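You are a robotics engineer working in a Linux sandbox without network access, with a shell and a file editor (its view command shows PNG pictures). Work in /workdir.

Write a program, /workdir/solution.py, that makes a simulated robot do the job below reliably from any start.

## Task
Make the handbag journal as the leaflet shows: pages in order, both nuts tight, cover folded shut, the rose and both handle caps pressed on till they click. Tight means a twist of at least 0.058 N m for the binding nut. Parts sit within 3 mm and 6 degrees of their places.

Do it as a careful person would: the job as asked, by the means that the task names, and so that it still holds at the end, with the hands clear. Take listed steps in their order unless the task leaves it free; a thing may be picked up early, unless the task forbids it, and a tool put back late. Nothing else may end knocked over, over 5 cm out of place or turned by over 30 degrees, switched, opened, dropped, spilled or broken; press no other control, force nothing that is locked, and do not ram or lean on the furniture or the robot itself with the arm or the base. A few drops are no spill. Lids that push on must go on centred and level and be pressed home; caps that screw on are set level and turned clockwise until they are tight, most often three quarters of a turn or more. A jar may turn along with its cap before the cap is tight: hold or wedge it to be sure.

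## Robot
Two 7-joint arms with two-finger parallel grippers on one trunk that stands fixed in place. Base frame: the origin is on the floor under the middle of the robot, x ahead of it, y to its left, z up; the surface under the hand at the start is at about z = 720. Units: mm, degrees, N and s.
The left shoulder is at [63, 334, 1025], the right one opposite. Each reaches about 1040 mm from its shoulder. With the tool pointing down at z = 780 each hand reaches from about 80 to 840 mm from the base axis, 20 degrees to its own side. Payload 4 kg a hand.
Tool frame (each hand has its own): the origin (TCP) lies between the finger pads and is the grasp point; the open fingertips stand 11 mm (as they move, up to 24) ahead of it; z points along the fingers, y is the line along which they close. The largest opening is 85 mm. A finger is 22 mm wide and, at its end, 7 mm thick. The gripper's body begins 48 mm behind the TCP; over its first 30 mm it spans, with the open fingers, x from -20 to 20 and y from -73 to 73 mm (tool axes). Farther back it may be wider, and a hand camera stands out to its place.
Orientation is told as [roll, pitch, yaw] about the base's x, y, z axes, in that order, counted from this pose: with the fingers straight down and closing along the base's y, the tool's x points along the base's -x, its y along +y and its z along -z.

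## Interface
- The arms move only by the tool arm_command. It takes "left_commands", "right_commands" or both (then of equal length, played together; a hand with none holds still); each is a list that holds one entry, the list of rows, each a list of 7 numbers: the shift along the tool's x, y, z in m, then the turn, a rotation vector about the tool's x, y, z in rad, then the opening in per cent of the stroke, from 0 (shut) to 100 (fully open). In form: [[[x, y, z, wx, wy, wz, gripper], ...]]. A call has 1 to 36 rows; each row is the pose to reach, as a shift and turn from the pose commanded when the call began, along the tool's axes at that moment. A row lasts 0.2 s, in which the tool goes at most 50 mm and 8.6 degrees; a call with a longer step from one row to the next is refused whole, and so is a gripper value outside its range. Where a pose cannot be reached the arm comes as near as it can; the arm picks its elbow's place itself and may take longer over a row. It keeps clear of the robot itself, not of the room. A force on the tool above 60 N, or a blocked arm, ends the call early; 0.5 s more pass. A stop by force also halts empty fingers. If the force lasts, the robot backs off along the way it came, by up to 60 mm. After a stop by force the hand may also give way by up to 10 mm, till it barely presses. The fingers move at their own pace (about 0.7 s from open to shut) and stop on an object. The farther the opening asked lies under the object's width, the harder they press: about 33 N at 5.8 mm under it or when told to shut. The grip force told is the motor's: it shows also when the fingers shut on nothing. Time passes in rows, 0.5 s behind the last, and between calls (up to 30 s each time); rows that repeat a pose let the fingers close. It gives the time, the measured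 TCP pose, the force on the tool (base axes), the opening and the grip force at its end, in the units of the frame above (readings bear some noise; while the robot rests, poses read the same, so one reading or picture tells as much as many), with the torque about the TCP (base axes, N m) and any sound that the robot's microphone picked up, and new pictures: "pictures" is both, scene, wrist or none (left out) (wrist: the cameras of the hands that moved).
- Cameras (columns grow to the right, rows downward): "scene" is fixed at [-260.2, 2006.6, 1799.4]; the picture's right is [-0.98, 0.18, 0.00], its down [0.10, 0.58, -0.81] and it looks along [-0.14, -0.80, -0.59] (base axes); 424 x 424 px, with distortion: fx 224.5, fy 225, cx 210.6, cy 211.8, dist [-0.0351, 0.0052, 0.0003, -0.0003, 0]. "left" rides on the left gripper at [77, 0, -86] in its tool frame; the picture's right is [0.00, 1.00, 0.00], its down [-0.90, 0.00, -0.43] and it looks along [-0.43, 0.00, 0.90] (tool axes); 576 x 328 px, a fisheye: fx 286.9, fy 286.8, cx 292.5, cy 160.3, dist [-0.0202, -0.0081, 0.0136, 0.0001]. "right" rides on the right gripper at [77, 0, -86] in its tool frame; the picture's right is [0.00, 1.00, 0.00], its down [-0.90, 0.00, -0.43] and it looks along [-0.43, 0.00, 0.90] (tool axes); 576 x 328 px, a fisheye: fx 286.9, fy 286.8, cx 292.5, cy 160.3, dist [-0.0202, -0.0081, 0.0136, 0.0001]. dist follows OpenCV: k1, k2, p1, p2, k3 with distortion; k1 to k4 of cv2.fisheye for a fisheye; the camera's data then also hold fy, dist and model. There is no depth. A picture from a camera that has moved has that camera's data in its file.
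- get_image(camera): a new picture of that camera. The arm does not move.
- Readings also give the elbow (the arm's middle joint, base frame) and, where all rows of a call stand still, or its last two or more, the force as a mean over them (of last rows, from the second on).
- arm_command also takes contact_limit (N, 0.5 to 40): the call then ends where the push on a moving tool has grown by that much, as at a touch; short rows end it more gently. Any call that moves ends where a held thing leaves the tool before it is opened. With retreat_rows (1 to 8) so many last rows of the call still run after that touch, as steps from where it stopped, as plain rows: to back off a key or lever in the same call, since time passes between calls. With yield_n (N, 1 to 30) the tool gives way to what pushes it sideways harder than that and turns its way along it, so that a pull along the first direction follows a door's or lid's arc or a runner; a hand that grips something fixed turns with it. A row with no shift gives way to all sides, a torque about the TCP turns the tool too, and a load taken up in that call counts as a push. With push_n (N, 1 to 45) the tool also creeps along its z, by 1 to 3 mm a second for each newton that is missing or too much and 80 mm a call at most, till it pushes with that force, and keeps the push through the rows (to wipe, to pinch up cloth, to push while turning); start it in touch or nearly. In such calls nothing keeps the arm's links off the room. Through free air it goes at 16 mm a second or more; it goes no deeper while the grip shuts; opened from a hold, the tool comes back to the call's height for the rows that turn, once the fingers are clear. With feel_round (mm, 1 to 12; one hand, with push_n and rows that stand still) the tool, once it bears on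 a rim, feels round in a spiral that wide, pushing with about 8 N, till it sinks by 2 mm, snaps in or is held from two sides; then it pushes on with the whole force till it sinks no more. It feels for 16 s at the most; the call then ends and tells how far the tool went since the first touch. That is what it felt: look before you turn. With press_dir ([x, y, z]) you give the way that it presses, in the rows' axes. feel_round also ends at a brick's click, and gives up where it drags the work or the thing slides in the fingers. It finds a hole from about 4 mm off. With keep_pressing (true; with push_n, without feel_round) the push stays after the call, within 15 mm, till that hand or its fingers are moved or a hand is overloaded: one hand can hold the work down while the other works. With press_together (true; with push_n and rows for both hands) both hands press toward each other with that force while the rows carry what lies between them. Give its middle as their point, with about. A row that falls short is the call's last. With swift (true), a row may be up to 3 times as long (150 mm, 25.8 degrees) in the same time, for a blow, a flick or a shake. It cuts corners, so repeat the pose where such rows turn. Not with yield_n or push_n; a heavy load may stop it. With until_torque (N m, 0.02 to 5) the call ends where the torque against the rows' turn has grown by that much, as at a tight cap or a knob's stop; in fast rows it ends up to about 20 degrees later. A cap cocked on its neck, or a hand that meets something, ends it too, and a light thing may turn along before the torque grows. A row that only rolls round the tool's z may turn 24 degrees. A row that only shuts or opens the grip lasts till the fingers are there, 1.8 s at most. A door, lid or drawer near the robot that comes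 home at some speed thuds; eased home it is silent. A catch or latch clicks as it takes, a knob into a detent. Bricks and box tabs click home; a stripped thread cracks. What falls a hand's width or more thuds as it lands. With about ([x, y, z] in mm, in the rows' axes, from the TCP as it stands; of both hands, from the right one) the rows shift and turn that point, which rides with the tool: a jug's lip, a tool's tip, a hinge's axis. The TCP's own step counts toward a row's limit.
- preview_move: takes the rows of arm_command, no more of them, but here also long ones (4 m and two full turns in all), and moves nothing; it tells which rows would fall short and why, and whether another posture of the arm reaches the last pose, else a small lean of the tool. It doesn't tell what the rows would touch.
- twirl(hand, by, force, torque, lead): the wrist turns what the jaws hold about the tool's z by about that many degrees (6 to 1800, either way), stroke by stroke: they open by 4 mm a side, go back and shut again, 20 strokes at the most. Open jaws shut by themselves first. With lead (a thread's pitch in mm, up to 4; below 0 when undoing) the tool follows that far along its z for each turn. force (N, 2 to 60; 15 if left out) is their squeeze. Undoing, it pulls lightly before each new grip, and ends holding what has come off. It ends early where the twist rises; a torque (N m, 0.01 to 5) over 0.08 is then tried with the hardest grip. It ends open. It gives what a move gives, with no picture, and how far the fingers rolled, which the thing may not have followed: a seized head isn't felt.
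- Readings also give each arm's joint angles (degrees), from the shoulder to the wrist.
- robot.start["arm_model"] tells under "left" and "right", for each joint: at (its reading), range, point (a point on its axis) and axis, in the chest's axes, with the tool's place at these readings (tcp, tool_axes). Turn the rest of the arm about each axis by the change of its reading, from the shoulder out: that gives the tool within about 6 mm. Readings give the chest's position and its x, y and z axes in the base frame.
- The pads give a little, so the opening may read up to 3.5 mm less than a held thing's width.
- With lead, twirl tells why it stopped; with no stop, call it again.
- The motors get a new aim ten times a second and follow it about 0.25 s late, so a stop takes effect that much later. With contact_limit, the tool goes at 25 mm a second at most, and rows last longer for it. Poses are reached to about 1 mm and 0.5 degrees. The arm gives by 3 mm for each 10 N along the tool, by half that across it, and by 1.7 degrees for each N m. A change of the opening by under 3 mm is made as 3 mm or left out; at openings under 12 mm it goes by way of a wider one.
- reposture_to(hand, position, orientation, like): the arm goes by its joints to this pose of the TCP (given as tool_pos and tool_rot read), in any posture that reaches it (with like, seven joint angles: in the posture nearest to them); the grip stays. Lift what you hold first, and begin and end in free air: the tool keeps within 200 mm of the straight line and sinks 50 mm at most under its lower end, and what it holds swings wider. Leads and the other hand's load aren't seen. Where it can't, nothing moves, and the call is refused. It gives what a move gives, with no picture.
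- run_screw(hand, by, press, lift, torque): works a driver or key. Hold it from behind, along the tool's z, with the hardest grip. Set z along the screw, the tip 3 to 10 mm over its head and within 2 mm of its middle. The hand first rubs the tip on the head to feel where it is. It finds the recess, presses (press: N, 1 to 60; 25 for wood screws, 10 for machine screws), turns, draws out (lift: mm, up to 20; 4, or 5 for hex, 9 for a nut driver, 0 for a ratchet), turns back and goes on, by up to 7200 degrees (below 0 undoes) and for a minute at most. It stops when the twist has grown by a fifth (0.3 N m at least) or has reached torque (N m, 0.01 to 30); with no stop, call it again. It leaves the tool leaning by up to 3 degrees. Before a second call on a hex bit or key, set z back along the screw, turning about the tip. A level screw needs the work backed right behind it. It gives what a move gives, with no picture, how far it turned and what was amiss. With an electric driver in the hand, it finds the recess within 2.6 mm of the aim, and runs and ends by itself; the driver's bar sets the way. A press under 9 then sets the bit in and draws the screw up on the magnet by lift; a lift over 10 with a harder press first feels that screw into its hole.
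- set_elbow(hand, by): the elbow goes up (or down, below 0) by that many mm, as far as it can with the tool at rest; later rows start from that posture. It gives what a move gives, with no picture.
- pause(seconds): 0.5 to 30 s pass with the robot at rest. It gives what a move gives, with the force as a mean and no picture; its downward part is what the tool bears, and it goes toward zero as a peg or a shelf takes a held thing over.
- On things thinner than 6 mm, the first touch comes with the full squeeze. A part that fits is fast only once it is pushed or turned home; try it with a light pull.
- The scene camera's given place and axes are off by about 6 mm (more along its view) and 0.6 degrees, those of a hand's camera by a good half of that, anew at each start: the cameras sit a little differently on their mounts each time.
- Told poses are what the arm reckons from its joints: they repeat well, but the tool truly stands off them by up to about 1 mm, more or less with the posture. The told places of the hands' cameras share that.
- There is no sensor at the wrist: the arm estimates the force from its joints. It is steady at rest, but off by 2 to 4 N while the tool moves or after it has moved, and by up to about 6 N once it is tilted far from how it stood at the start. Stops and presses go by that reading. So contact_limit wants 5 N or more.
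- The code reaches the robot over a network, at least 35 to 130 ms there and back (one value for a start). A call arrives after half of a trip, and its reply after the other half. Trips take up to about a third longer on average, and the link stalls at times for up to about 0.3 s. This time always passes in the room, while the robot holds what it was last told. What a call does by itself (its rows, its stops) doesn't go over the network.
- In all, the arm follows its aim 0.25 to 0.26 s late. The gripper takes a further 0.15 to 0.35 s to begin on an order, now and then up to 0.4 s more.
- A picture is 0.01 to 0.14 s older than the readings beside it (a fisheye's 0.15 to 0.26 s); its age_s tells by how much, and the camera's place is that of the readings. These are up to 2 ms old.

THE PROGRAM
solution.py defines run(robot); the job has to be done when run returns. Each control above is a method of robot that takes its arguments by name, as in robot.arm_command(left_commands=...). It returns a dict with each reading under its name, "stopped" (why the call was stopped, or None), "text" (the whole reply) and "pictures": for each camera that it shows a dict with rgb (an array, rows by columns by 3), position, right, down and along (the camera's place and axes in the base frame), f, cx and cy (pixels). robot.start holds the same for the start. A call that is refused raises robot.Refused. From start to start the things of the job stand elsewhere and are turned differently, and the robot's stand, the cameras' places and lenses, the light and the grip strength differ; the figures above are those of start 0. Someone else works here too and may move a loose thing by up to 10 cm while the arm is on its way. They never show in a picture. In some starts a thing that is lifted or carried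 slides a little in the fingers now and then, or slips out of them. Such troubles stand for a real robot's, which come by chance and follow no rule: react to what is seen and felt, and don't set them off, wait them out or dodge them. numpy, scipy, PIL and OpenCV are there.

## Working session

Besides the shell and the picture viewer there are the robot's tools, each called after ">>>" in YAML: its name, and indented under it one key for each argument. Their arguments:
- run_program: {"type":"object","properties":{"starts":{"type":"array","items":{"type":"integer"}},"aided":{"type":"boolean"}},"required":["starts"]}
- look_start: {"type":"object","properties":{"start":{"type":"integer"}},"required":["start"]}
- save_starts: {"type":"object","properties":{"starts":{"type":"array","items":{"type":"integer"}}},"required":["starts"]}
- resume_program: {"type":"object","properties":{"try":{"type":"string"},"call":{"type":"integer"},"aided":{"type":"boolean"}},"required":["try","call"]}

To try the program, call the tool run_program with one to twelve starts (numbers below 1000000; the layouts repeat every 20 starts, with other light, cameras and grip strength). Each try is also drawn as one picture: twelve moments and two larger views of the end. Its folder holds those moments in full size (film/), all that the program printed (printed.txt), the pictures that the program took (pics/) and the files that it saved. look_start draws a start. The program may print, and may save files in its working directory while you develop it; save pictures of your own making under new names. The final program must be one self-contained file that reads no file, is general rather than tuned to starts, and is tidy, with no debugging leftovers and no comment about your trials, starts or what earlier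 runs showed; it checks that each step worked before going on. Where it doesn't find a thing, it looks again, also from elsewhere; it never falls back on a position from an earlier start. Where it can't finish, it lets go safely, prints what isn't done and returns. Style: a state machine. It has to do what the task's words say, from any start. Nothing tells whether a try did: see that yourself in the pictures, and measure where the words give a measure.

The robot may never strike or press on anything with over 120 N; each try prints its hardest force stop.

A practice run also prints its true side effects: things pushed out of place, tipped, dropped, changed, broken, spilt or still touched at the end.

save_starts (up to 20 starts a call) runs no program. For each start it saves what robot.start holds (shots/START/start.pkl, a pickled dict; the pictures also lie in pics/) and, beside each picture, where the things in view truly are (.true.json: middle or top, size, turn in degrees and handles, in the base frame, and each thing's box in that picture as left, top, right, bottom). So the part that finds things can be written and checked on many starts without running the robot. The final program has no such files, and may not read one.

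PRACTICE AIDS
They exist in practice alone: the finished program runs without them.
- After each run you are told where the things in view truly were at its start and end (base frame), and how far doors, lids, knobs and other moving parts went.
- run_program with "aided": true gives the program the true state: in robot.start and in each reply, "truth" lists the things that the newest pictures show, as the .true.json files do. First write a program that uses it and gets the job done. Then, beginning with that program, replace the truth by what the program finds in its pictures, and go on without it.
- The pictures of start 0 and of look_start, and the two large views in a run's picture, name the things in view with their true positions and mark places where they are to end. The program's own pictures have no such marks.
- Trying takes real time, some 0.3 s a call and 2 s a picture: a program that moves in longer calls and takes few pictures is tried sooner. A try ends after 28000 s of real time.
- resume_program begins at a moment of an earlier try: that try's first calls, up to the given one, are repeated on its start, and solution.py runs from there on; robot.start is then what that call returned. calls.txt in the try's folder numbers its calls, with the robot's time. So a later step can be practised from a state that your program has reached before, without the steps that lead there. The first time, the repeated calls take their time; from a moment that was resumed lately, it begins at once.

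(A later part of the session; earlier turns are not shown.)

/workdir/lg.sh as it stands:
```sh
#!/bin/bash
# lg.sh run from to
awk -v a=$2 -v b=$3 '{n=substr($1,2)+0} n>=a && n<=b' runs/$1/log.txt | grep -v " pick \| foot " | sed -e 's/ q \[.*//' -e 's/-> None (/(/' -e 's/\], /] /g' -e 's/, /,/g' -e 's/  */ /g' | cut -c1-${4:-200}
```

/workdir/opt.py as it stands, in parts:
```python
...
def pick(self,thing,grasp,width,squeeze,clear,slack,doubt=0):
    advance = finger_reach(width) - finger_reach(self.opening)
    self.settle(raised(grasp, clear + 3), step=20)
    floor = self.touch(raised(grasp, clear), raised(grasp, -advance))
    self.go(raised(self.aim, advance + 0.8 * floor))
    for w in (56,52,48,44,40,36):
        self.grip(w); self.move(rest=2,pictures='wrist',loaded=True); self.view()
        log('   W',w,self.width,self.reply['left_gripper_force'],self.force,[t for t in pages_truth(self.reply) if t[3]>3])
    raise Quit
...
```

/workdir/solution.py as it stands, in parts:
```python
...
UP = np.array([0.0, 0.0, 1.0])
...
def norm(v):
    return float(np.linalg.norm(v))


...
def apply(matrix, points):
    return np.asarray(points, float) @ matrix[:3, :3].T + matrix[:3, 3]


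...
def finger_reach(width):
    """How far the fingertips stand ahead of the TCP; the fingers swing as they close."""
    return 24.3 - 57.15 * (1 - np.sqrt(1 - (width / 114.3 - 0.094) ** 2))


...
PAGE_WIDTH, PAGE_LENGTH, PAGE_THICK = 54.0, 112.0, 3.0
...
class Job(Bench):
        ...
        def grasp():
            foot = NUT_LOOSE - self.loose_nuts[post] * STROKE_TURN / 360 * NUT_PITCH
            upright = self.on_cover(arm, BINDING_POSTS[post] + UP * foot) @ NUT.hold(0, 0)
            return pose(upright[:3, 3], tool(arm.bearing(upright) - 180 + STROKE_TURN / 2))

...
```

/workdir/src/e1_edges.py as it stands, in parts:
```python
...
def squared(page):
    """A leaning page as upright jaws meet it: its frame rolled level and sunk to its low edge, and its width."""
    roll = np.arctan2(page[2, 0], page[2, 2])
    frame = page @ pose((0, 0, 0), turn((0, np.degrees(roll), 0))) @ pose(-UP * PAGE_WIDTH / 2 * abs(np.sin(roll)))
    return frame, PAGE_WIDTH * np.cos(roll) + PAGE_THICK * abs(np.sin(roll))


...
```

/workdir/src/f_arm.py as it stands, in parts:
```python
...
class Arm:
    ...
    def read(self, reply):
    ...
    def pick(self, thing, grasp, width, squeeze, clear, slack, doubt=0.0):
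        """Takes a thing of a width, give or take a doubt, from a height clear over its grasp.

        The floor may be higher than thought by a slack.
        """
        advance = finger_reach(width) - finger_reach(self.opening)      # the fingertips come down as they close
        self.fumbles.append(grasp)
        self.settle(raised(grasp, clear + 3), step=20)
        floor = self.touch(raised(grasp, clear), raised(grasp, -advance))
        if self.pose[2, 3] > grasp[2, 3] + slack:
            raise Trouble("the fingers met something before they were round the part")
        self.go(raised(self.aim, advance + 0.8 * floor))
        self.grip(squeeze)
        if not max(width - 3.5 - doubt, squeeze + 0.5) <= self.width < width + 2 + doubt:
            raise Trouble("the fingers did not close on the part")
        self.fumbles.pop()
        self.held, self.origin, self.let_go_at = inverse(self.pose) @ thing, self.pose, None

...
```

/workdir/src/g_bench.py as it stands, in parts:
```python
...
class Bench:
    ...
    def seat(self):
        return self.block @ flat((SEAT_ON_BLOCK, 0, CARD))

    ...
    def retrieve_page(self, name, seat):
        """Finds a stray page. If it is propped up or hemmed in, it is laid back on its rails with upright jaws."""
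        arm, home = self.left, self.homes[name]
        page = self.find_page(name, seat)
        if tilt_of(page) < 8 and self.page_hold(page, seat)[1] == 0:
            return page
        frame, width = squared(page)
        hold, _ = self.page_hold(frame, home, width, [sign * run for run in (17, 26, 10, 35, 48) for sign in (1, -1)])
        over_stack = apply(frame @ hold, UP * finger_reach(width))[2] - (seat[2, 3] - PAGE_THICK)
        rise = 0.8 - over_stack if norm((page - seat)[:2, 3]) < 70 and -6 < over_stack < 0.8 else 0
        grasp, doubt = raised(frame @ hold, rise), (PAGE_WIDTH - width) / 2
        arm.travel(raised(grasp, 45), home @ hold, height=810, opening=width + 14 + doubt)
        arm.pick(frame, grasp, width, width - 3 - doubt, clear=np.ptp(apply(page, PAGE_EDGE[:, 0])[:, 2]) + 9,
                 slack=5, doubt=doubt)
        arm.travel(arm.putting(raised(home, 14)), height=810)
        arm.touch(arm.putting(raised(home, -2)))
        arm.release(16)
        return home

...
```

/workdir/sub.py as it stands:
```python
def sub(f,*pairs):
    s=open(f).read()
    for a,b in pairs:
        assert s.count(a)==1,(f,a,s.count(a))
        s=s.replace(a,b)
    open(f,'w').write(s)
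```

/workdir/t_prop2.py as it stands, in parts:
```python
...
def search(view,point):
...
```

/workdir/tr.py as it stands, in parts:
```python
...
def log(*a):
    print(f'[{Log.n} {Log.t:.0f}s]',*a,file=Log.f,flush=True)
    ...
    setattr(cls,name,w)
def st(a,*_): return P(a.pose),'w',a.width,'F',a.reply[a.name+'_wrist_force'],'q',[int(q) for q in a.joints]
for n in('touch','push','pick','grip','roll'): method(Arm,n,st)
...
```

>>> resume_program:
  try: "039_start9"
  call: 49
  aided: true

```text
start 9: the program ran to its end; ended at 156 s after 20 calls; force stops 0; side effects: hj cover is still touched; hj page0 is still touched; picture: runs/040_start9/film.png
truly, at the start (base frame, mm): journal cover middle [604.0, 58.0, 753.0], turned -90.0 degrees; board page middle [439.0, 80.0, 735.0], turned -90.0 degrees; board page middle [438.0, -105.0, 735.0], turned -90.0 degrees; board page middle [441.0, 265.0, 735.0], turned -90.0 degrees; board page middle [439.0, -12.0, 735.0], turned -90.0 degrees; board page middle [440.0, 173.0, 735.0], turned -90.0 degrees; bead handle middle [654.0, -300.0, 729.0], turned 153.0 degrees; binding nut middle [382.0, 380.0, 730.0], turned 115.0 degrees; binding nut middle [657.0, 403.0, 730.0], turned -100.0 degrees; rose button middle [567.0, 434.0, 732.0], turned -138.0 degrees; handle cap middle [350.0, -234.0, 726.0], turned 125.0 degrees; handle cap middle [480.0, -292.0, 732.0], turned -50.0 degrees; journal cover flap middle [603.0, -49.0, 735.0], turned to -0.0 degrees (shut 90.0, open 0.0); journal cover top strip middle [604.0, -7.0, 735.0], turned to -0.0 degrees (shut 90.0, open 0.0); handle rest middle [582.0, -237.0, 730.0], turned -90.0 degrees; journal cover front panel middle [605.0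, 181.0, 735.0], turned to -0.0 degrees (shut 90.0, open 0.0)
truly, at the end (base frame, mm): journal cover middle [604.0, 58.0, 753.0], turned -90.0 degrees; board page middle [605.0, 77.0, 756.0], turned -90.0 degrees; board page middle [438.0, -105.0, 735.0], turned -90.0 degrees; board page middle [441.0, 265.0, 735.0], turned -90.0 degrees; board page middle [439.0, -12.0, 735.0], turned -90.0 degrees; board page middle [440.0, 173.0, 735.0], turned -90.0 degrees; bead handle middle [654.0, -300.0, 729.0], turned 153.0 degrees; binding nut middle [657.0, 403.0, 730.0], turned -100.0 degrees; handle cap middle [350.0, -234.0, 726.0], turned 125.0 degrees; handle cap middle [480.0, -292.0, 732.0], turned -50.0 degrees; pressing block middle [604.0, 74.0, 730.0], turned -90.0 degrees; journal cover spine middle [605.0, 122.0, 735.0], turned to 0.1 degrees (shut 90.0, open 0.0); journal cover top strip middle [604.0, -7.0, 735.0], turned to 0.0 degrees (shut 90.0, open 0.0); project board middle [534.0, 79.0, 723.0], turned -90.0 degrees; journal cover front panel middle [605.0, 181.0, 735.0], turned to -0.0 degrees (shut 90.0, open 0.0); journal cover flap middle [603.0, -49.0, 735.0], turned to -0.0 degrees (shut 90.0, open 0.0)
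truly, parts that move: journal cover flap turns from 90 (shut) to 0 (open) degrees: -0 at the start, -0 to -0 on the way, -0 at the end; journal cover top strip turns from 90 (shut) to 0 (open) degrees: -0 at the start, -0 to -0 on the way, 0 at the end; journal cover front panel turns from 90 (shut) to 0 (open) degrees: -0 at the start, -0 to -0 on the way, -0 at the end; journal cover spine turns from 90 (shut) to 0 (open) degrees: 0 at the start, 0 to 0.1 on the way, 0.1 at the end
STACK_PAG@49 end 69 156.4 real 154
QUIT
```

```bash
cd /workdir; grep " W " runs/040_start9/log.txt; ls runs/040_start9/pics | tail -14; cat mont.py; cat rl.py
```

```text
[59 145s]    W 56 56.4 0.0 [1.6 1.  1.4] [('board page', [605.0, 76.0, 749.0], -90, 29)]
[61 147s]    W 52 52.4 0.0 [1.5 1.  1.3] [('board page', [605.0, 76.0, 749.0], -90, 29)]
[63 149s]    W 48 48.4 0.0 [1.7 1.  1.8] [('board page', [605.0, 76.0, 749.0], -90, 29)]
[65 152s]    W 44 44.9 0.1 [1.3 1.5 2.9] [('board page', [605.0, 76.0, 752.0], -90, 36)]
[67 154s]    W 40 38.7 0.4 [1.7 0.6 4.6] [('board page', [605.0, 70.0, 759.0], -89, 60)]
[69 156s]    W 36 36.0 0.9 [1.5 1.1 4.7] [('board page', [605.0, 77.0, 756.0], -90, 49)]
072_left.json
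072_left.png
081_left.json
081_left.png
083_left.json
083_left.png
085_left.json
085_left.png
088_left.json
088_left.png
090_left.json
090_left.png
092_left.json
092_left.png
import sys, cv2, numpy as np
def mont(files, cols, scale, out):
    ims=[]
    for f in files:
        im=cv2.imread(f)
        im=cv2.resize(im,None,fx=scale,fy=scale,interpolation=cv2.INTER_CUBIC if scale>1 else cv2.INTER_AREA)
        cv2.putText(im,f[-32:],(4,14),0,0.45,(0,0,255),1)
        ims.append(im)
    h=max(i.shape[0] for i in ims); w=max(i.shape[1] for i in ims)
    rows=(len(ims)+cols-1)//cols
    M=np.zeros((rows*h,cols*w,3),np.uint8)
    for k,i in enumerate(ims):
        M[k//cols*h:k//cols*h+i.shape[0],k%cols*w:k%cols*w+i.shape[1]]=i
    cv2.imwrite(out,M)
if __name__=='__main__':
    mont(sys.argv[4:],int(sys.argv[2]),float(sys.argv[3]),sys.argv[1])
from dev import *
import pickle
class Run:
    def __init__(s,name):
        s.dir=f'runs/{name}'; d=pickle.load(open(s.dir+'/snaps.pkl','rb')); s.snaps=d['snaps']; s.pics={}
        fs=glob.glob(s.dir+'/pics/*t.png'); ps=np.array([json.load(open(f[:-4]+'.json'))['position'] for f in fs]); ns=np.array([int(f.split('/')[-1].split('_')[0]) for f in fs])
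        for n,h,c,w,*pos in d['pics']:
            s.pics[n]=(fs[np.argmin(np.linalg.norm(ps-pos[0],axis=1)+abs(ns-n)*1e-5)],c,w,*pos[1:])
    def __call__(s,n): return load(*s.pics[n])
    def snap(s,n): return pickle.loads(s.snaps[max(k for k in s.snaps if k<=n)][1])
def crop(v,point,*sets,r=40,scale=5):
    c=v.pixel(point).round().astype(int); c=np.clip(c,[r,r],[576-r,328-r])
    return overlay(v,*sets,scale=scale,crop=(c[0]-r,c[1]-r,c[0]+r,c[1]+r))
def ol(v,shape,p): return apply(p,outline_of(shape,p,v)[:,0])
```

```bash
cd /workdir; python3 mont.py view/a.png 2 1.3 runs/040_start9/pics/{081,085,088,090}_left.png
```

```text
(no output)
```

View /workdir/view/a.png

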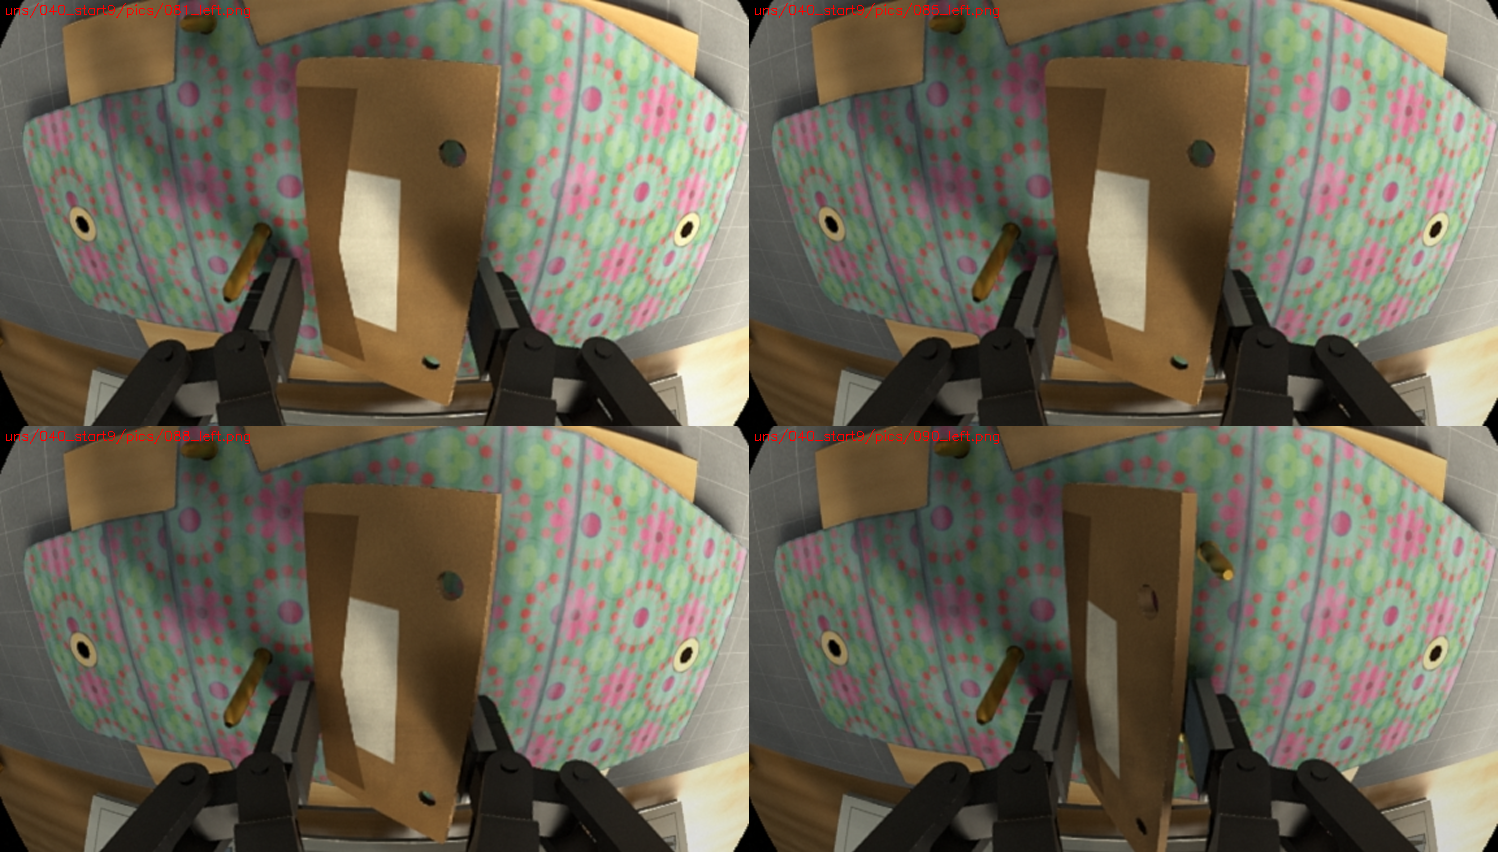

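```bash
cd /workdir; cat > t_ret.py <<'EOF'
import re,glob,sys
for d in sorted(glob.glob('runs/%s*'%sys.argv[1])):
    L=open(d+'/log.txt').read().split('\n'); out=[]
    for i,l in enumerate(L):
        if 'fit_propped_page [' in l and '-> [[' in l:
            m=re.search(r'-> \[\[(.*?), \((\[.*?\]), (.*?), (.*?)\)',l)
            seg=[]
            for k in L[i+1:]:
                if '==' in k or 'fit_propped' in k: break
                seg.append(k)
            g=[re.search(r'grip (\S+) .* w (\S+)',k) for k in seg if 'left grip' in k]
            xx=[k.split('Trouble')[1][:40] for k in seg if 'XX' in k]
            run=[re.search(r'-> \[\(\[0.0, (\S+),.*\), (\S+)\]',k) for k in seg if 'page_hold' in k]
            fl=[re.search(r'-> (\w+)',k)[1][0] for k in seg if 'touch' in k][:1]
            print(d[-2:],l.split()[0],m[2],m[4],'run',[(r[1],r[2]) for r in run if r][:2][-1:], fl,g and g[0].groups(),xx)
EOF
python3 t_ret.py 039 | cut -c1-170
```

```text
12 [54 [524.3, 76.4, 751.0] 29.5 run [('40.0', '0.0')] ['F'] ('42.74', '43.7') [' the kraft page is not where it was']
12 [73 [523.3, 74.5, 750.6] 27.8 run [('40.0', '0.0')] ['F'] ('43.74', '44.4') [' the kraft page is not where it was']
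12 [93 [522.2, 72.7, 750.4] 26.3 run [('-10.0', '0.89')] ['F'] ('44.63', '44.8') [' the fingers did not close on the part']
12 [106 [521.7, 72.4, 748.1] 22.4 run [('26.0', '1.52')] ['F'] ('46.6', '43.7') [' the fingers did not close on the part']
12 [121 [521.0, 68.0, 738.5] 0.6 run [('26.0', '0.0')] ['F'] ('51.04', '51.4') [' the fingers did not close on the part']
12 [136 [521.0, 67.8, 738.8] 0.7 run [('-48.0', '0.0')] ['F'] ('51.05', '54.0') [' the left arm stopped: stopped in row 3 ']
12 [154 [382.9, 80.2, 737.3] 0.7 run [('40.0', '0.0')] ['F'] ('52.0', '53.6') []
12 [188 [549.0, 78.5, 750.8] 21.0 run [('26.0', '0.0')] ['F'] ('47.26', '47.7') [' the fingers did not close on the part']
12 [200 [548.9, 78.2, 750.2] 20.9 run [('35.0', '0.0')] ['F'] ('47.3', '47.7') [' the fingers did not close on the part']
12 [212 [549.4, 78.1, 752.3] 22.1 run [('48.0', '0.0')] ['F'] ('46.72', '43.7') [' the fingers did not close on the part']
12 [224 [549.7, 77.5, 751.8] 22.9 run [('-17.0', '0.0')] ['F'] ('46.35', '44.4') [' the fingers did not close on the part']
12 [236 [549.5, 78.2, 752.3] 22.8 run [('-26.0', '0.0')] ['F'] ('46.4', '46.2') [' the fingers did not close on the part']
12 [248 [549.8, 78.4, 751.9] 23.3 run [('-35.0', '0.0')] ['F'] ('46.18', '44.4') [' the fingers did not close on the part']
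12 [260 [549.9, 78.8, 751.8] 23.0 run [('-48.0', '0.0')] ['F'] ('46.3', '46.2') [' the fingers did not close on the part']
12 [272 [550.0, 78.5, 752.5] 23.4 run [('17.0', '0.0')] ['F'] ('46.12', '46.2') [' the fingers did not close on the part']
13 [54 [410.2, 114.3, 749.2] 12.2 run [('40.0', '0.0')] ['F'] ('51.09', '53.5') []
13 [102 [419.4, 21.3, 739.6] 1.7 run [('-40.0', '0.0')] ['F'] ('52.0', '53.9') []
13 [137 [454.3, 168.8, 738.1] 0.6 run [('40.0', '0.0')] ['F'] ('52.0', '53.9') []
13 [170 [416.9, 66.7, 749.6] 12.7 run [('40.0', '0.0')] ['F'] ('50.42', '52.8') []
13 [216 [416.4, 152.5, 745.6] 16.7 run [('40.0', '0.0')] ['F'] ('51.02', '53.9') []
t4 [51 [499.3, 80.6, 751.1] 25.9 run [('40.0', '0.0')] ['F'] ('45.0', '45.6') [' the kraft page is not where it was']
t4 [70 [498.9, 79.3, 750.8] 26.1 run [('17.0', '0.0')] ['F'] ('44.95', '42.4') [' the fingers did not close on the part']
t4 [82 [498.9, 76.7, 750.1] 25.5 run [('26.0', '0.0')] ['F'] ('45.17', '45.2') [' the fingers did not close on the part']
t4 [94 [498.9, 75.0, 750.0] 24.2 run [('10.0', '0.0')] ['F'] ('45.89', '45.6') [' the fingers did not close on the part']
t4 [106 [500.0, 74.5, 749.5] 22.2 run [('35.0', '0.0')] ['F'] ('46.85', '44.4') [' the fingers did not close on the part']
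t4 [121 [500.6, 71.1, 738.7] 0.7 run [('40.0', '0.0')] ['F'] ('52.0', '54.0') []
t4 [156 [470.6, -15.5, 739.9] 1.7 run [('-40.0', '0.0')] ['F'] ('52.0', '54.0') []
t4 [190 [554.5, 78.5, 754.8] 19.0 run [('40.0', '0.0')] ['F'] ('48.04', '48.9') [' the green page is not where it was']
t4 [209 [554.5, 74.3, 753.3] 21.4 run [('17.0', '0.0')] ['F'] ('47.06', '46.8') [' the fingers did not close on the part']
t4 [221 [554.0, 67.3, 744.4] 0.7 run [('17.0', '0.0')] ['F'] ('51.04', '51.2') [' the fingers did not close on the part']
t4 [233 [554.5, 66.1, 744.5] 0.6 run [('17.0', '0.0')] ['F'] ('51.04', '51.7') [' the green page is not where it was']
t4 [252 [554.1, 65.7, 744.0] 1.2 run [('17.0', '0.0')] ['F'] ('51.08', '53.6') []
t4 [298 [501.7, 51.7, 754.4] 21.7 run [('40.0', '0.0')] ['F'] ('50.15', '52.8') []
t4 [345 [475.0, 129.6, 742.6] 13.6 run [('40.0', '0.0')] ['T'] ('50.34', '52.8') []
t5 [51 [537.1, 76.2, 749.1] 21.3 run [('17.0', '0.0')] ['F'] ('49.41', '48.0') [' the fingers did not close on the part']
t5 [63 [537.3, 75.4, 748.8] 21.0 run [('40.0', '0.0')] ['F'] ('49.46', '50.0') [' the kraft page is not where it was']
t5 [82 [535.9, 73.9, 746.2] 17.9 run [('40.0', '0.0')] ['F'] ('50.39', '51.2') [' the kraft page is not where it was']
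t5 [104 [537.0, 72.3, 748.8] 20.1 run [('35.0', '0.0')] ['F'] ('49.9', '50.0') [' the fingers did not close on the part']
t5 [116 [536.6, 70.8, 749.7] 17.2 run [('48.0', '0.0')] ['F'] ('50.82', '50.8') [' the fingers did not close on the part']
t5 [131 [538.1, 68.7, 737.5] 0.2 run [('-40.0', '0.0')] ['T'] ('52.0', '54.0') []
t5 [164 [545.9, 13.1, 748.7] 12.9 run [('40.0', '0.0')] ['F'] ('50.35', '53.2') []
t5 [212 [594.3, 75.8, 753.1] 21.5 run [('40.0', '0.0')] ['F'] ('47.01', '50.8') []
t6 [55 [516.6, 63.8, 749.4] 24.9 run [('-48.0', '0.0')] ['F'] ('45.36', '42.8') [' the fingers did not close on the part']
t6 [67 [516.9, 63.2, 749.8] 25.6 run [('40.0', '0.0')] ['F'] ('45.01', '45.6') [' the kraft page is not where it was']
t6 [89 [517.3, 57.7, 738.4] 0.6 run [('-10.0', '1.56')] ['F'] ('51.04', '53.6') []
t6 [135 [482.9, 44.1, 754.1] 27.8 run [('-48.0', '0.0')] ['F'] ('44.13', '44.3') [' the fingers did not close on the part']
t6 [147 [481.1, 44.6, 754.2] 27.0 run [('17.0', '0.0')] ['F'] ('44.66', '41.9') [' the fingers did not close on the part']
t6 [159 [481.1, 51.6, 741.4] 0.4 run [('-48.0', '0.0')] ['F'] ('51.02', '52.4') [' the yellow page is not where it was']
t6 [178 [481.3, 52.3, 741.2] 0.9 run [('17.0', '0.0')] ['F'] ('51.06', '51.5') [' the fingers did not close on the part']
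t6 [190 [483.2, 45.6, 741.1] 0.3 run [('17.0', '0.0')] ['F'] ('51.02', '53.6') []
t6 [284 [463.1, 97.6, 752.1] 31.7 run [('17.0', '0.0')] ['T'] ('71.7', '72.5') [' the fingers met something before they w']
t6 [295 [463.1, 97.4, 752.0] 31.5 run [('26.0', '0.0')] ['T'] ('41.43', '41.5') [' the fingers did not close on the part']
t6 [307 [465.2, 97.0, 752.1] 32.3 run [('10.0', '0.0')] ['T'] [] [' the fingers met something before they w']
t7 [51 [417.5, -53.5, 746.6] 17.9 run [('40.0', '0.0')] ['F'] ('51.0', '53.6') []
t7 [96 [334.0, -240.3, 737.7] 0.2 run [('40.0', '0.0')] ['F'] ('52.0', '53.6') []
t8 [54 [493.3, 3.4, 738.1] 0.4 run [('40.0', '0.0')] ['F'] ('52.0', '53.6') []
t8 [88 [542.9, 12.9, 751.4] 23.0 run [('17.0', '0.0')] ['F'] ('46.31', '46.4') [' the fingers did not close on the part']
t8 [100 [542.8, 13.7, 752.9] 24.2 run [('26.0', '0.0')] ['F'] ('45.75', '45.2') [' the fingers did not close on the part']
t8 [112 [543.0, 12.3, 752.5] 24.0 run [('40.0', '0.0')] ['F'] ('45.84', '47.1') [' the yellow page is not where it was']
t8 [133 [543.9, 1.8, 741.3] 0.3 run [('17.0', '0.73')] ['F'] ('51.02', '53.6') []
t8 [181 [492.4, 71.6, 738.8] 1.6 run [('40.0', '0.0')] ['F'] ('52.0', '53.6') []
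t8 [215 [548.2, 10.7, 755.0] 15.9 run [('40.0', '0.0')] ['F'] ('49.15', '51.7') []
t8 [260 [466.2, 61.9, 741.3] 13.1 run [('40.0', '0.0')] ['F'] ('50.37', '52.8') []
t9 [52 [605.0, 76.0, 750.4] 28.9 run [('-17.0', '0.0')] ['F'] ('43.11', '43.6') [' the fingers did not close on the part']
t9 [64 [604.9, 76.0, 750.6] 28.8 run [('17.0', '1.01')] ['F'] ('43.15', '43.6') [' the fingers did not close on the part']
t9 [76 [604.9, 76.1, 750.3] 28.5 run [('-17.0', '0.0')] ['F'] ('43.36', '43.6') [' the fingers did not close on the part']
t9 [88 [605.1, 75.6, 750.7] 28.7 run [('17.0', '1.6')] ['F'] ('43.21', '43.2') [' the fingers did not close on the part']
t9 [100 [605.8, 75.8, 750.0] 26.9 run [('-48.0', '3.12')] ['F'] ('44.26', '44.5') [' the fingers did not close on the part']
t9 [112 [605.5, 75.4, 750.3] 28.5 run [('48.0', '4.41')] ['F'] ('43.34', '43.2') [' the fingers did not close on the part']
t9 [124 [606.5, 75.5, 750.1] 27.7 run [('40.0', '0.0')] ['F'] ('43.78', '44.5') [' the kraft page is not where it was']
t9 [143 [606.6, 72.2, 751.2] 28.8 run [('-17.0', '0.24')] ['F'] ('43.16', '43.6') [' the fingers did not close on the part']
t9 [156 [606.3, 72.1, 750.5] 28.5 run [('-48.0', '2.72')] ['F'] ('43.36', '40.8') [' the fingers did not close on the part']
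t9 [169 [606.4, 71.3, 750.8] 28.3 run [('26.0', '6.29')] ['F'] ('43.47', '43.9') [' the fingers did not close on the part']
t9 [181 [606.3, 71.8, 750.8] 29.1 run [('40.0', '0.0')] ['F'] ('42.99', '43.6') [' the kraft page is not where it was']
t9 [200 [606.4, 69.7, 750.6] 27.6 run [('40.0', '0.0')] ['F'] ('43.9', '44.9') [' the kraft page is not where it was']
t9 [219 [606.8, 66.9, 751.1] 28.9 run [('40.0', '0.0')] ['F'] ('43.08', '43.6') [' the kraft page is not where it was']
t9 [240 [606.3, 65.2, 750.3] 25.0 run [('-17.0', '0.0')] ['F'] ('45.29', '45.6') [' the fingers did not close on the part']
t9 [253 [606.7, 65.8, 750.5] 27.7 run [('40.0', '0.0')] ['F'] ('43.82', '44.5') [' the kraft page is not where it was']
```

```bash
cd /workdir; f(){ ./lg.sh 039_start$1 $2 $3 190 | grep "touch\|grip\|page_hold\|TRUTH\|XX\|!" | sed -e "s/'board page',//g" | cut -c1-190; echo; }; f 12 118 146; f 4 218 259; f 6 156 197
```

```text
[121 286s] page_hold ([521.0,68.0,738.5] 98.1,0.6) ([548.9,80.0,738.1] 90.1,0.0) -> [([0.0,-40.0,15.0] 90.0,180.0),0.29]
[121 286s] page_hold ([521.0,68.0,738.2] 98.1,0.1) ([383.3,79.1,737.0] 89.9,0.0) -> [([0.0,26.0,15.0] -90.0,180.0),0.0]
[125 293s] left touch ([495.3,64.3,765.8] 8.1,179.9) ([495.3,64.3,752.5] 8.1,179.9) -> False ([495.2,64.4,753.3] 8.1,179.9) w 68.5 F [0.5,2.2,-0.1]
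[127 295s] left grip 51.04 ([495.7,64.4,758.3] 8.1,179.8) w 51.4 F [0.3,2.4,2.8]
[127 295s] XX Trouble the fingers did not close on the part
[128 296s] left grip 57.4 ([495.5,64.5,756.1] 8.1,179.8) w 57.7 F [0.8,2.3,-0.3]
[131 301s] TRUTH [([521.0,68.0,737.0] -82,0)]
[136 316s] page_hold ([521.0,67.8,738.8] 98.2,0.7) ([548.9,80.0,738.1] 90.1,0.0) -> [([0.0,-40.0,15.0] 90.0,180.0),0.36]
[136 316s] page_hold ([521.0,67.8,738.5] 98.2,0.1) ([383.3,79.1,737.0] 89.9,0.0) -> [([0.0,-48.0,15.0] 90.0,180.0),0.0]
[140 327s] left touch ([568.5,74.6,765.9] -171.8,179.9) ([568.5,74.6,752.5] -171.8,179.9) -> False ([568.3,74.8,752.6] -171.9,179.7) w 68.5 F [1.7,0.8,1.1]
[142 329s] left grip 51.05 ([568.4,75.2,755.8] -171.9,179.8) w 54.0 F [1.7,1.0,0.1]
[145 333s] ! arm_command stopped in row 3 (left hand): the held thing left the tool; the commanded pose is now the measured one
[145 333s] XX Trouble the left arm stopped: stopped in row 3 (left hand): the held thing left the tool; the commanded pose is now the measured one
[146 334s] left grip 57.4 ([430.9,80.5,767.9] -180.0,179.3) w 57.7 F [0.8,1.8,-0.9]

[219 492s] TRUTH [([555.0,81.0,737.0] -91,0),([555.0,81.0,740.0] -91,0),([554.0,68.0,743.0] -92,0)]
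[221 504s] page_hold ([554.0,67.3,744.4] 87.9,0.7) ([555.3,79.4,744.2] 89.2,0.0) -> [([0.0,40.0,15.0] -90.0,180.0),11.62]
[221 504s] page_hold ([554.0,67.3,744.2] 87.9,0.4) ([392.3,266.9,737.0] 89.2,0.0) -> [([0.0,17.0,15.0] -90.0,180.0),0.0]
[225 512s] left touch ([537.1,67.9,772.3] -2.1,179.6) ([537.1,67.9,758.7] -2.1,179.6) -> False ([537.7,67.5,759.1] -2.1,179.7) w 68.0 F [-0.5,-1.9,1.8]
[227 514s] left grip 51.04 ([537.7,67.1,764.6] -2.1,179.5) w 51.2 F [-0.9,-0.4,2.3]
[227 514s] XX Trouble the fingers did not close on the part
[228 515s] left grip 57.2 ([537.6,67.4,762.3] -2.1,179.5) w 57.3 F [0.0,-0.4,0.4]
[231 521s] TRUTH [([555.0,80.0,737.0] -91,0),([555.0,80.0,740.0] -91,0),([554.0,66.0,743.0] -92,0)]
[233 534s] page_hold ([554.5,66.1,744.5] 87.7,0.6) ([555.3,79.4,744.2] 89.2,0.0) -> [([0.0,40.0,15.0] -90.0,180.0),12.18]
[233 534s] page_hold ([554.5,66.1,744.3] 87.7,0.2) ([392.3,266.9,737.0] 89.2,0.0) -> [([0.0,17.0,15.0] -90.0,180.0),0.0]
[237 541s] left touch ([537.5,66.8,772.0] -2.3,179.8) ([537.5,66.8,758.7] -2.3,179.8) -> False ([538.1,67.0,758.9] -2.6,179.7) w 68.5 F [-1.6,-0.5,0.6]
[239 548s] left grip 51.04 ([538.3,67.3,764.2] -2.6,179.8) w 51.7 F [-1.1,1.0,1.1]
[243 555s] left touch ([376.0,267.7,754.9] -1.0,179.9) -> False ([376.9,268.2,755.4] -1.2,179.8) w 51.2 F [0.2,-0.3,0.4]
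[244 556s] left grip 67.2 ([377.0,268.2,755.5] -1.2,179.8) w 67.2 F [0.2,-0.2,0.4]
[245 557s] page_hold ([392.3,266.9,737.0] 89.2,0.0) ([555.3,79.4,744.2] 89.2,0.0) -> [([0.0,40.0,15.0] -90.0,180.0),0.0]
[247 560s] XX Trouble the green page is not where it was
[248 561s] left grip 73.2 ([352.8,268.4,791.8] -0.7,179.8) w 73.2 F [-0.7,-0.3,1.1]
[250 566s] TRUTH [([555.0,80.0,737.0] -91,0),([556.0,80.0,740.0] -91,0),([554.0,66.0,743.0] -92,0)]
[252 578s] page_hold ([554.1,65.7,744.0] 87.9,1.2) ([555.3,79.4,744.2] 89.2,0.0) -> [([0.0,40.0,15.0] -90.0,180.0),11.75]
[252 578s] page_hold ([554.1,65.7,743.4] 87.9,0.3) ([392.3,266.9,737.0] 89.2,0.0) -> [([0.0,17.0,15.0] -90.0,180.0),0.0]
[256 586s] left touch ([537.2,66.3,772.7] -2.1,179.7) ([537.2,66.3,758.7] -2.1,179.7) -> False ([537.0,66.3,758.3] -1.9,179.7) w 68.5 F [-0.2,-0.4,2.1]
[258 588s] left grip 51.08 ([536.9,66.6,761.8] -1.9,179.7) w 53.6 F [-1.0,0.4,-1.4]

[157 369s] TRUTH [([513.0,70.0,737.0] -89,0),([481.0,51.0,740.0] -80,0)]
[159 384s] page_hold ([481.1,51.6,741.4] 99.8,0.4) ([512.3,70.2,740.9] 90.1,0.0) -> [([0.0,-40.0,15.0] 90.0,180.0),3.77]
[159 384s] page_hold ([481.1,51.6,741.3] 99.8,0.2) ([347.6,-114.0,737.0] 90.0,0.0) -> [([0.0,-48.0,15.0] 90.0,180.0),0.0]
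[163 395s] left touch ([528.4,59.7,768.4] -170.2,179.8) ([528.4,59.7,755.3] -170.2,179.8) -> False ([527.8,59.8,755.4] -170.4,179.7) w 68.5 F [-0.6,0.6,-0.3]
[165 398s] left grip 51.02 ([528.9,59.4,761.0] -170.4,179.4) w 52.4 F [0.9,0.6,3.2]
[169 405s] left touch ([396.1,-114.4,754.5] 179.8,179.6) -> False ([396.3,-114.9,754.3] 179.9,179.7) w 51.1 F [1.3,-1.0,-1.2]
[170 406s] left grip 67.1 ([396.3,-114.9,755.3] 179.9,179.7) w 67.3 F [1.4,-0.2,-1.9]
[171 407s] page_hold ([347.6,-114.0,737.0] 90.0,0.0) ([512.3,70.2,740.9] 90.1,0.0) -> [([0.0,40.0,15.0] -90.0,180.0),0.0]
[173 414s] XX Trouble the yellow page is not where it was
[174 416s] left grip 73.3 ([307.7,-113.7,792.9] 0.2,179.8) w 73.2 F [0.1,2.9,0.2]
[176 420s] TRUTH [([513.0,69.0,737.0] -89,0),([481.0,52.0,740.0] -81,0)]
[178 433s] page_hold ([481.3,52.3,741.2] 99.3,0.9) ([512.3,70.2,740.9] 90.1,0.0) -> [([0.0,-40.0,15.0] 90.0,180.0),3.73]
[178 433s] page_hold ([481.3,52.3,740.7] 99.3,0.1) ([347.6,-114.0,737.0] 90.0,0.0) -> [([0.0,17.0,15.0] -90.0,180.0),0.0]
[182 440s] left touch ([464.4,49.5,768.8] 9.3,179.9) ([464.4,49.5,755.3] 9.3,179.9) -> False ([464.9,49.1,755.6] 9.1,179.7) w 68.5 F [-0.1,1.3,-0.7]
[184 443s] left grip 51.06 ([464.9,49.3,759.6] 9.3,179.6) w 51.5 F [-0.4,0.3,0.0]
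[184 443s] XX Trouble the fingers did not close on the part
[185 444s] left grip 57.5 ([464.8,49.5,758.3] 9.2,179.6) w 57.7 F [-1.0,0.5,-1.3]
[188 449s] TRUTH [([514.0,65.0,737.0] -88,0),([483.0,45.0,740.0] -79,0)]
[190 462s] page_hold ([483.2,45.6,741.1] 101.2,0.3) ([512.3,70.2,740.9] 90.1,0.0) -> [([0.0,-40.0,15.0] 90.0,180.0),2.04]
[190 462s] page_hold ([483.2,45.6,740.9] 101.2,0.1) ([347.6,-114.0,737.0] 90.0,0.0) -> [([0.0,17.0,15.0] -90.0,180.0),0.0]
[194 470s] left touch ([466.5,42.3,768.2] 11.2,179.9) ([466.5,42.3,755.3] 11.2,179.9) -> False ([466.3,41.8,755.3] 11.1,179.8) w 68.5 F [0.3,0.8,-0.1]
[196 472s] left grip 51.02 ([465.8,42.2,758.5] 11.1,179.8) w 53.6 F [-1.2,0.6,-1.4]
```

```bash
cd /workdir; cat > ed.py <<'EOF'
from sub import sub
sub('src/e1_edges.py',
('''    """A leaning page as upright jaws meet it: its frame rolled level and sunk to its low edge, and its width."""
    roll = np.arctan2(page[2, 0], page[2, 2])
''','''    """A leaning page as the jaws meet it: its frame, rolled toward level and sunk to its low edge, and its width.

    The jaws stay as upright as they can without the page's high edge sliding up the pad.
    """
    roll = np.clip(np.arctan2(page[2, 0], page[2, 2]), -0.27, 0.27)
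'''))
sub('src/g_bench.py',
('''If it is propped up or hemmed in, it is laid back on its rails with upright jaws."""''','''If it is propped up or hemmed in, it is first laid back on its rails."""'''),
('''        over_stack = apply(frame @ hold, UP * finger_reach(width))[2] - (seat[2, 3] - PAGE_THICK)
        rise = 0.8 - over_stack if norm((page - seat)[:2, 3]) < 70 and -6 < over_stack < 0.8 else 0
''','''        tips = apply(frame @ hold, [(0, y, finger_reach(width)) for y in (-width / 2, width / 2)])
        too_deep = seat[2, 3] - PAGE_THICK - 0.5 - tips[:, 2].min()      # the page below is to stay where it is
        rise = too_deep if norm((page - seat)[:2, 3]) < 70 and 0 < too_deep < 5.5 else 0
'''))
sub('src/f_arm.py',
('''        advance = finger_reach(width) - finger_reach(self.opening)      # the fingertips come down as they close
''','''        advance = finger_reach(width) - finger_reach(self.opening)      # the fingertips come down as they close
        advance -= (self.opening - width) / 2 * abs(grasp[2, 1])        # but the lower one of a leant hand less so
'''),
("advance + 0.8 * floor","advance + 0.3 * floor"),
('''        if not max(width - 3.5 - doubt, squeeze + 0.5) <= self.width < width + 2 + doubt:
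''','''        firm = self.reply[self.name + "_gripper_force"] > 3
        if not (firm and max(width - 3.5 - doubt, squeeze + 0.5) <= self.width < width + 2 + doubt):
'''))
sub('tr.py',("'w',a.width,","'w',a.width,'g',a.reply[a.name+'_gripper_force'],"))
EOF
python3 ed.py; cp opt_pages.py opt.py; ./mk.sh src/[a-z]*.py tr.py res.py opt.py; python3 -m py_compile solution.py && echo ok; awk 'length>120{print FILENAME": "FNR}' src/*.py; head -c 600 runs/039_start9/calls.txt
```

```text
ok
1 6.4 s arm_command
2 12.2 s arm_command
3 15.4 s arm_command
4 19.8 s arm_command
5 24.6 s arm_command
6 26.4 s arm_command
7 28.6 s arm_command
8 31.6 s arm_command
9 35.0 s arm_command
10 36.4 s arm_command
11 37.8 s arm_command
12 40.0 s arm_command
13 41.5 s arm_command
14 44.3 s arm_command
15 45.6 s arm_command
16 47.0 s arm_command
17 49.0 s arm_command
18 53.3 s arm_command
19 56.9 s arm_command
20 58.7 s arm_command
21 60.7 s arm_command
22 63.7 s arm_command
23 67.1 s arm_command
24 68.3 s arm_command
25 69.6 s arm_command
26 71.8 s arm_command
27 73.4 s arm_command
28 75.8 s arm_co
```

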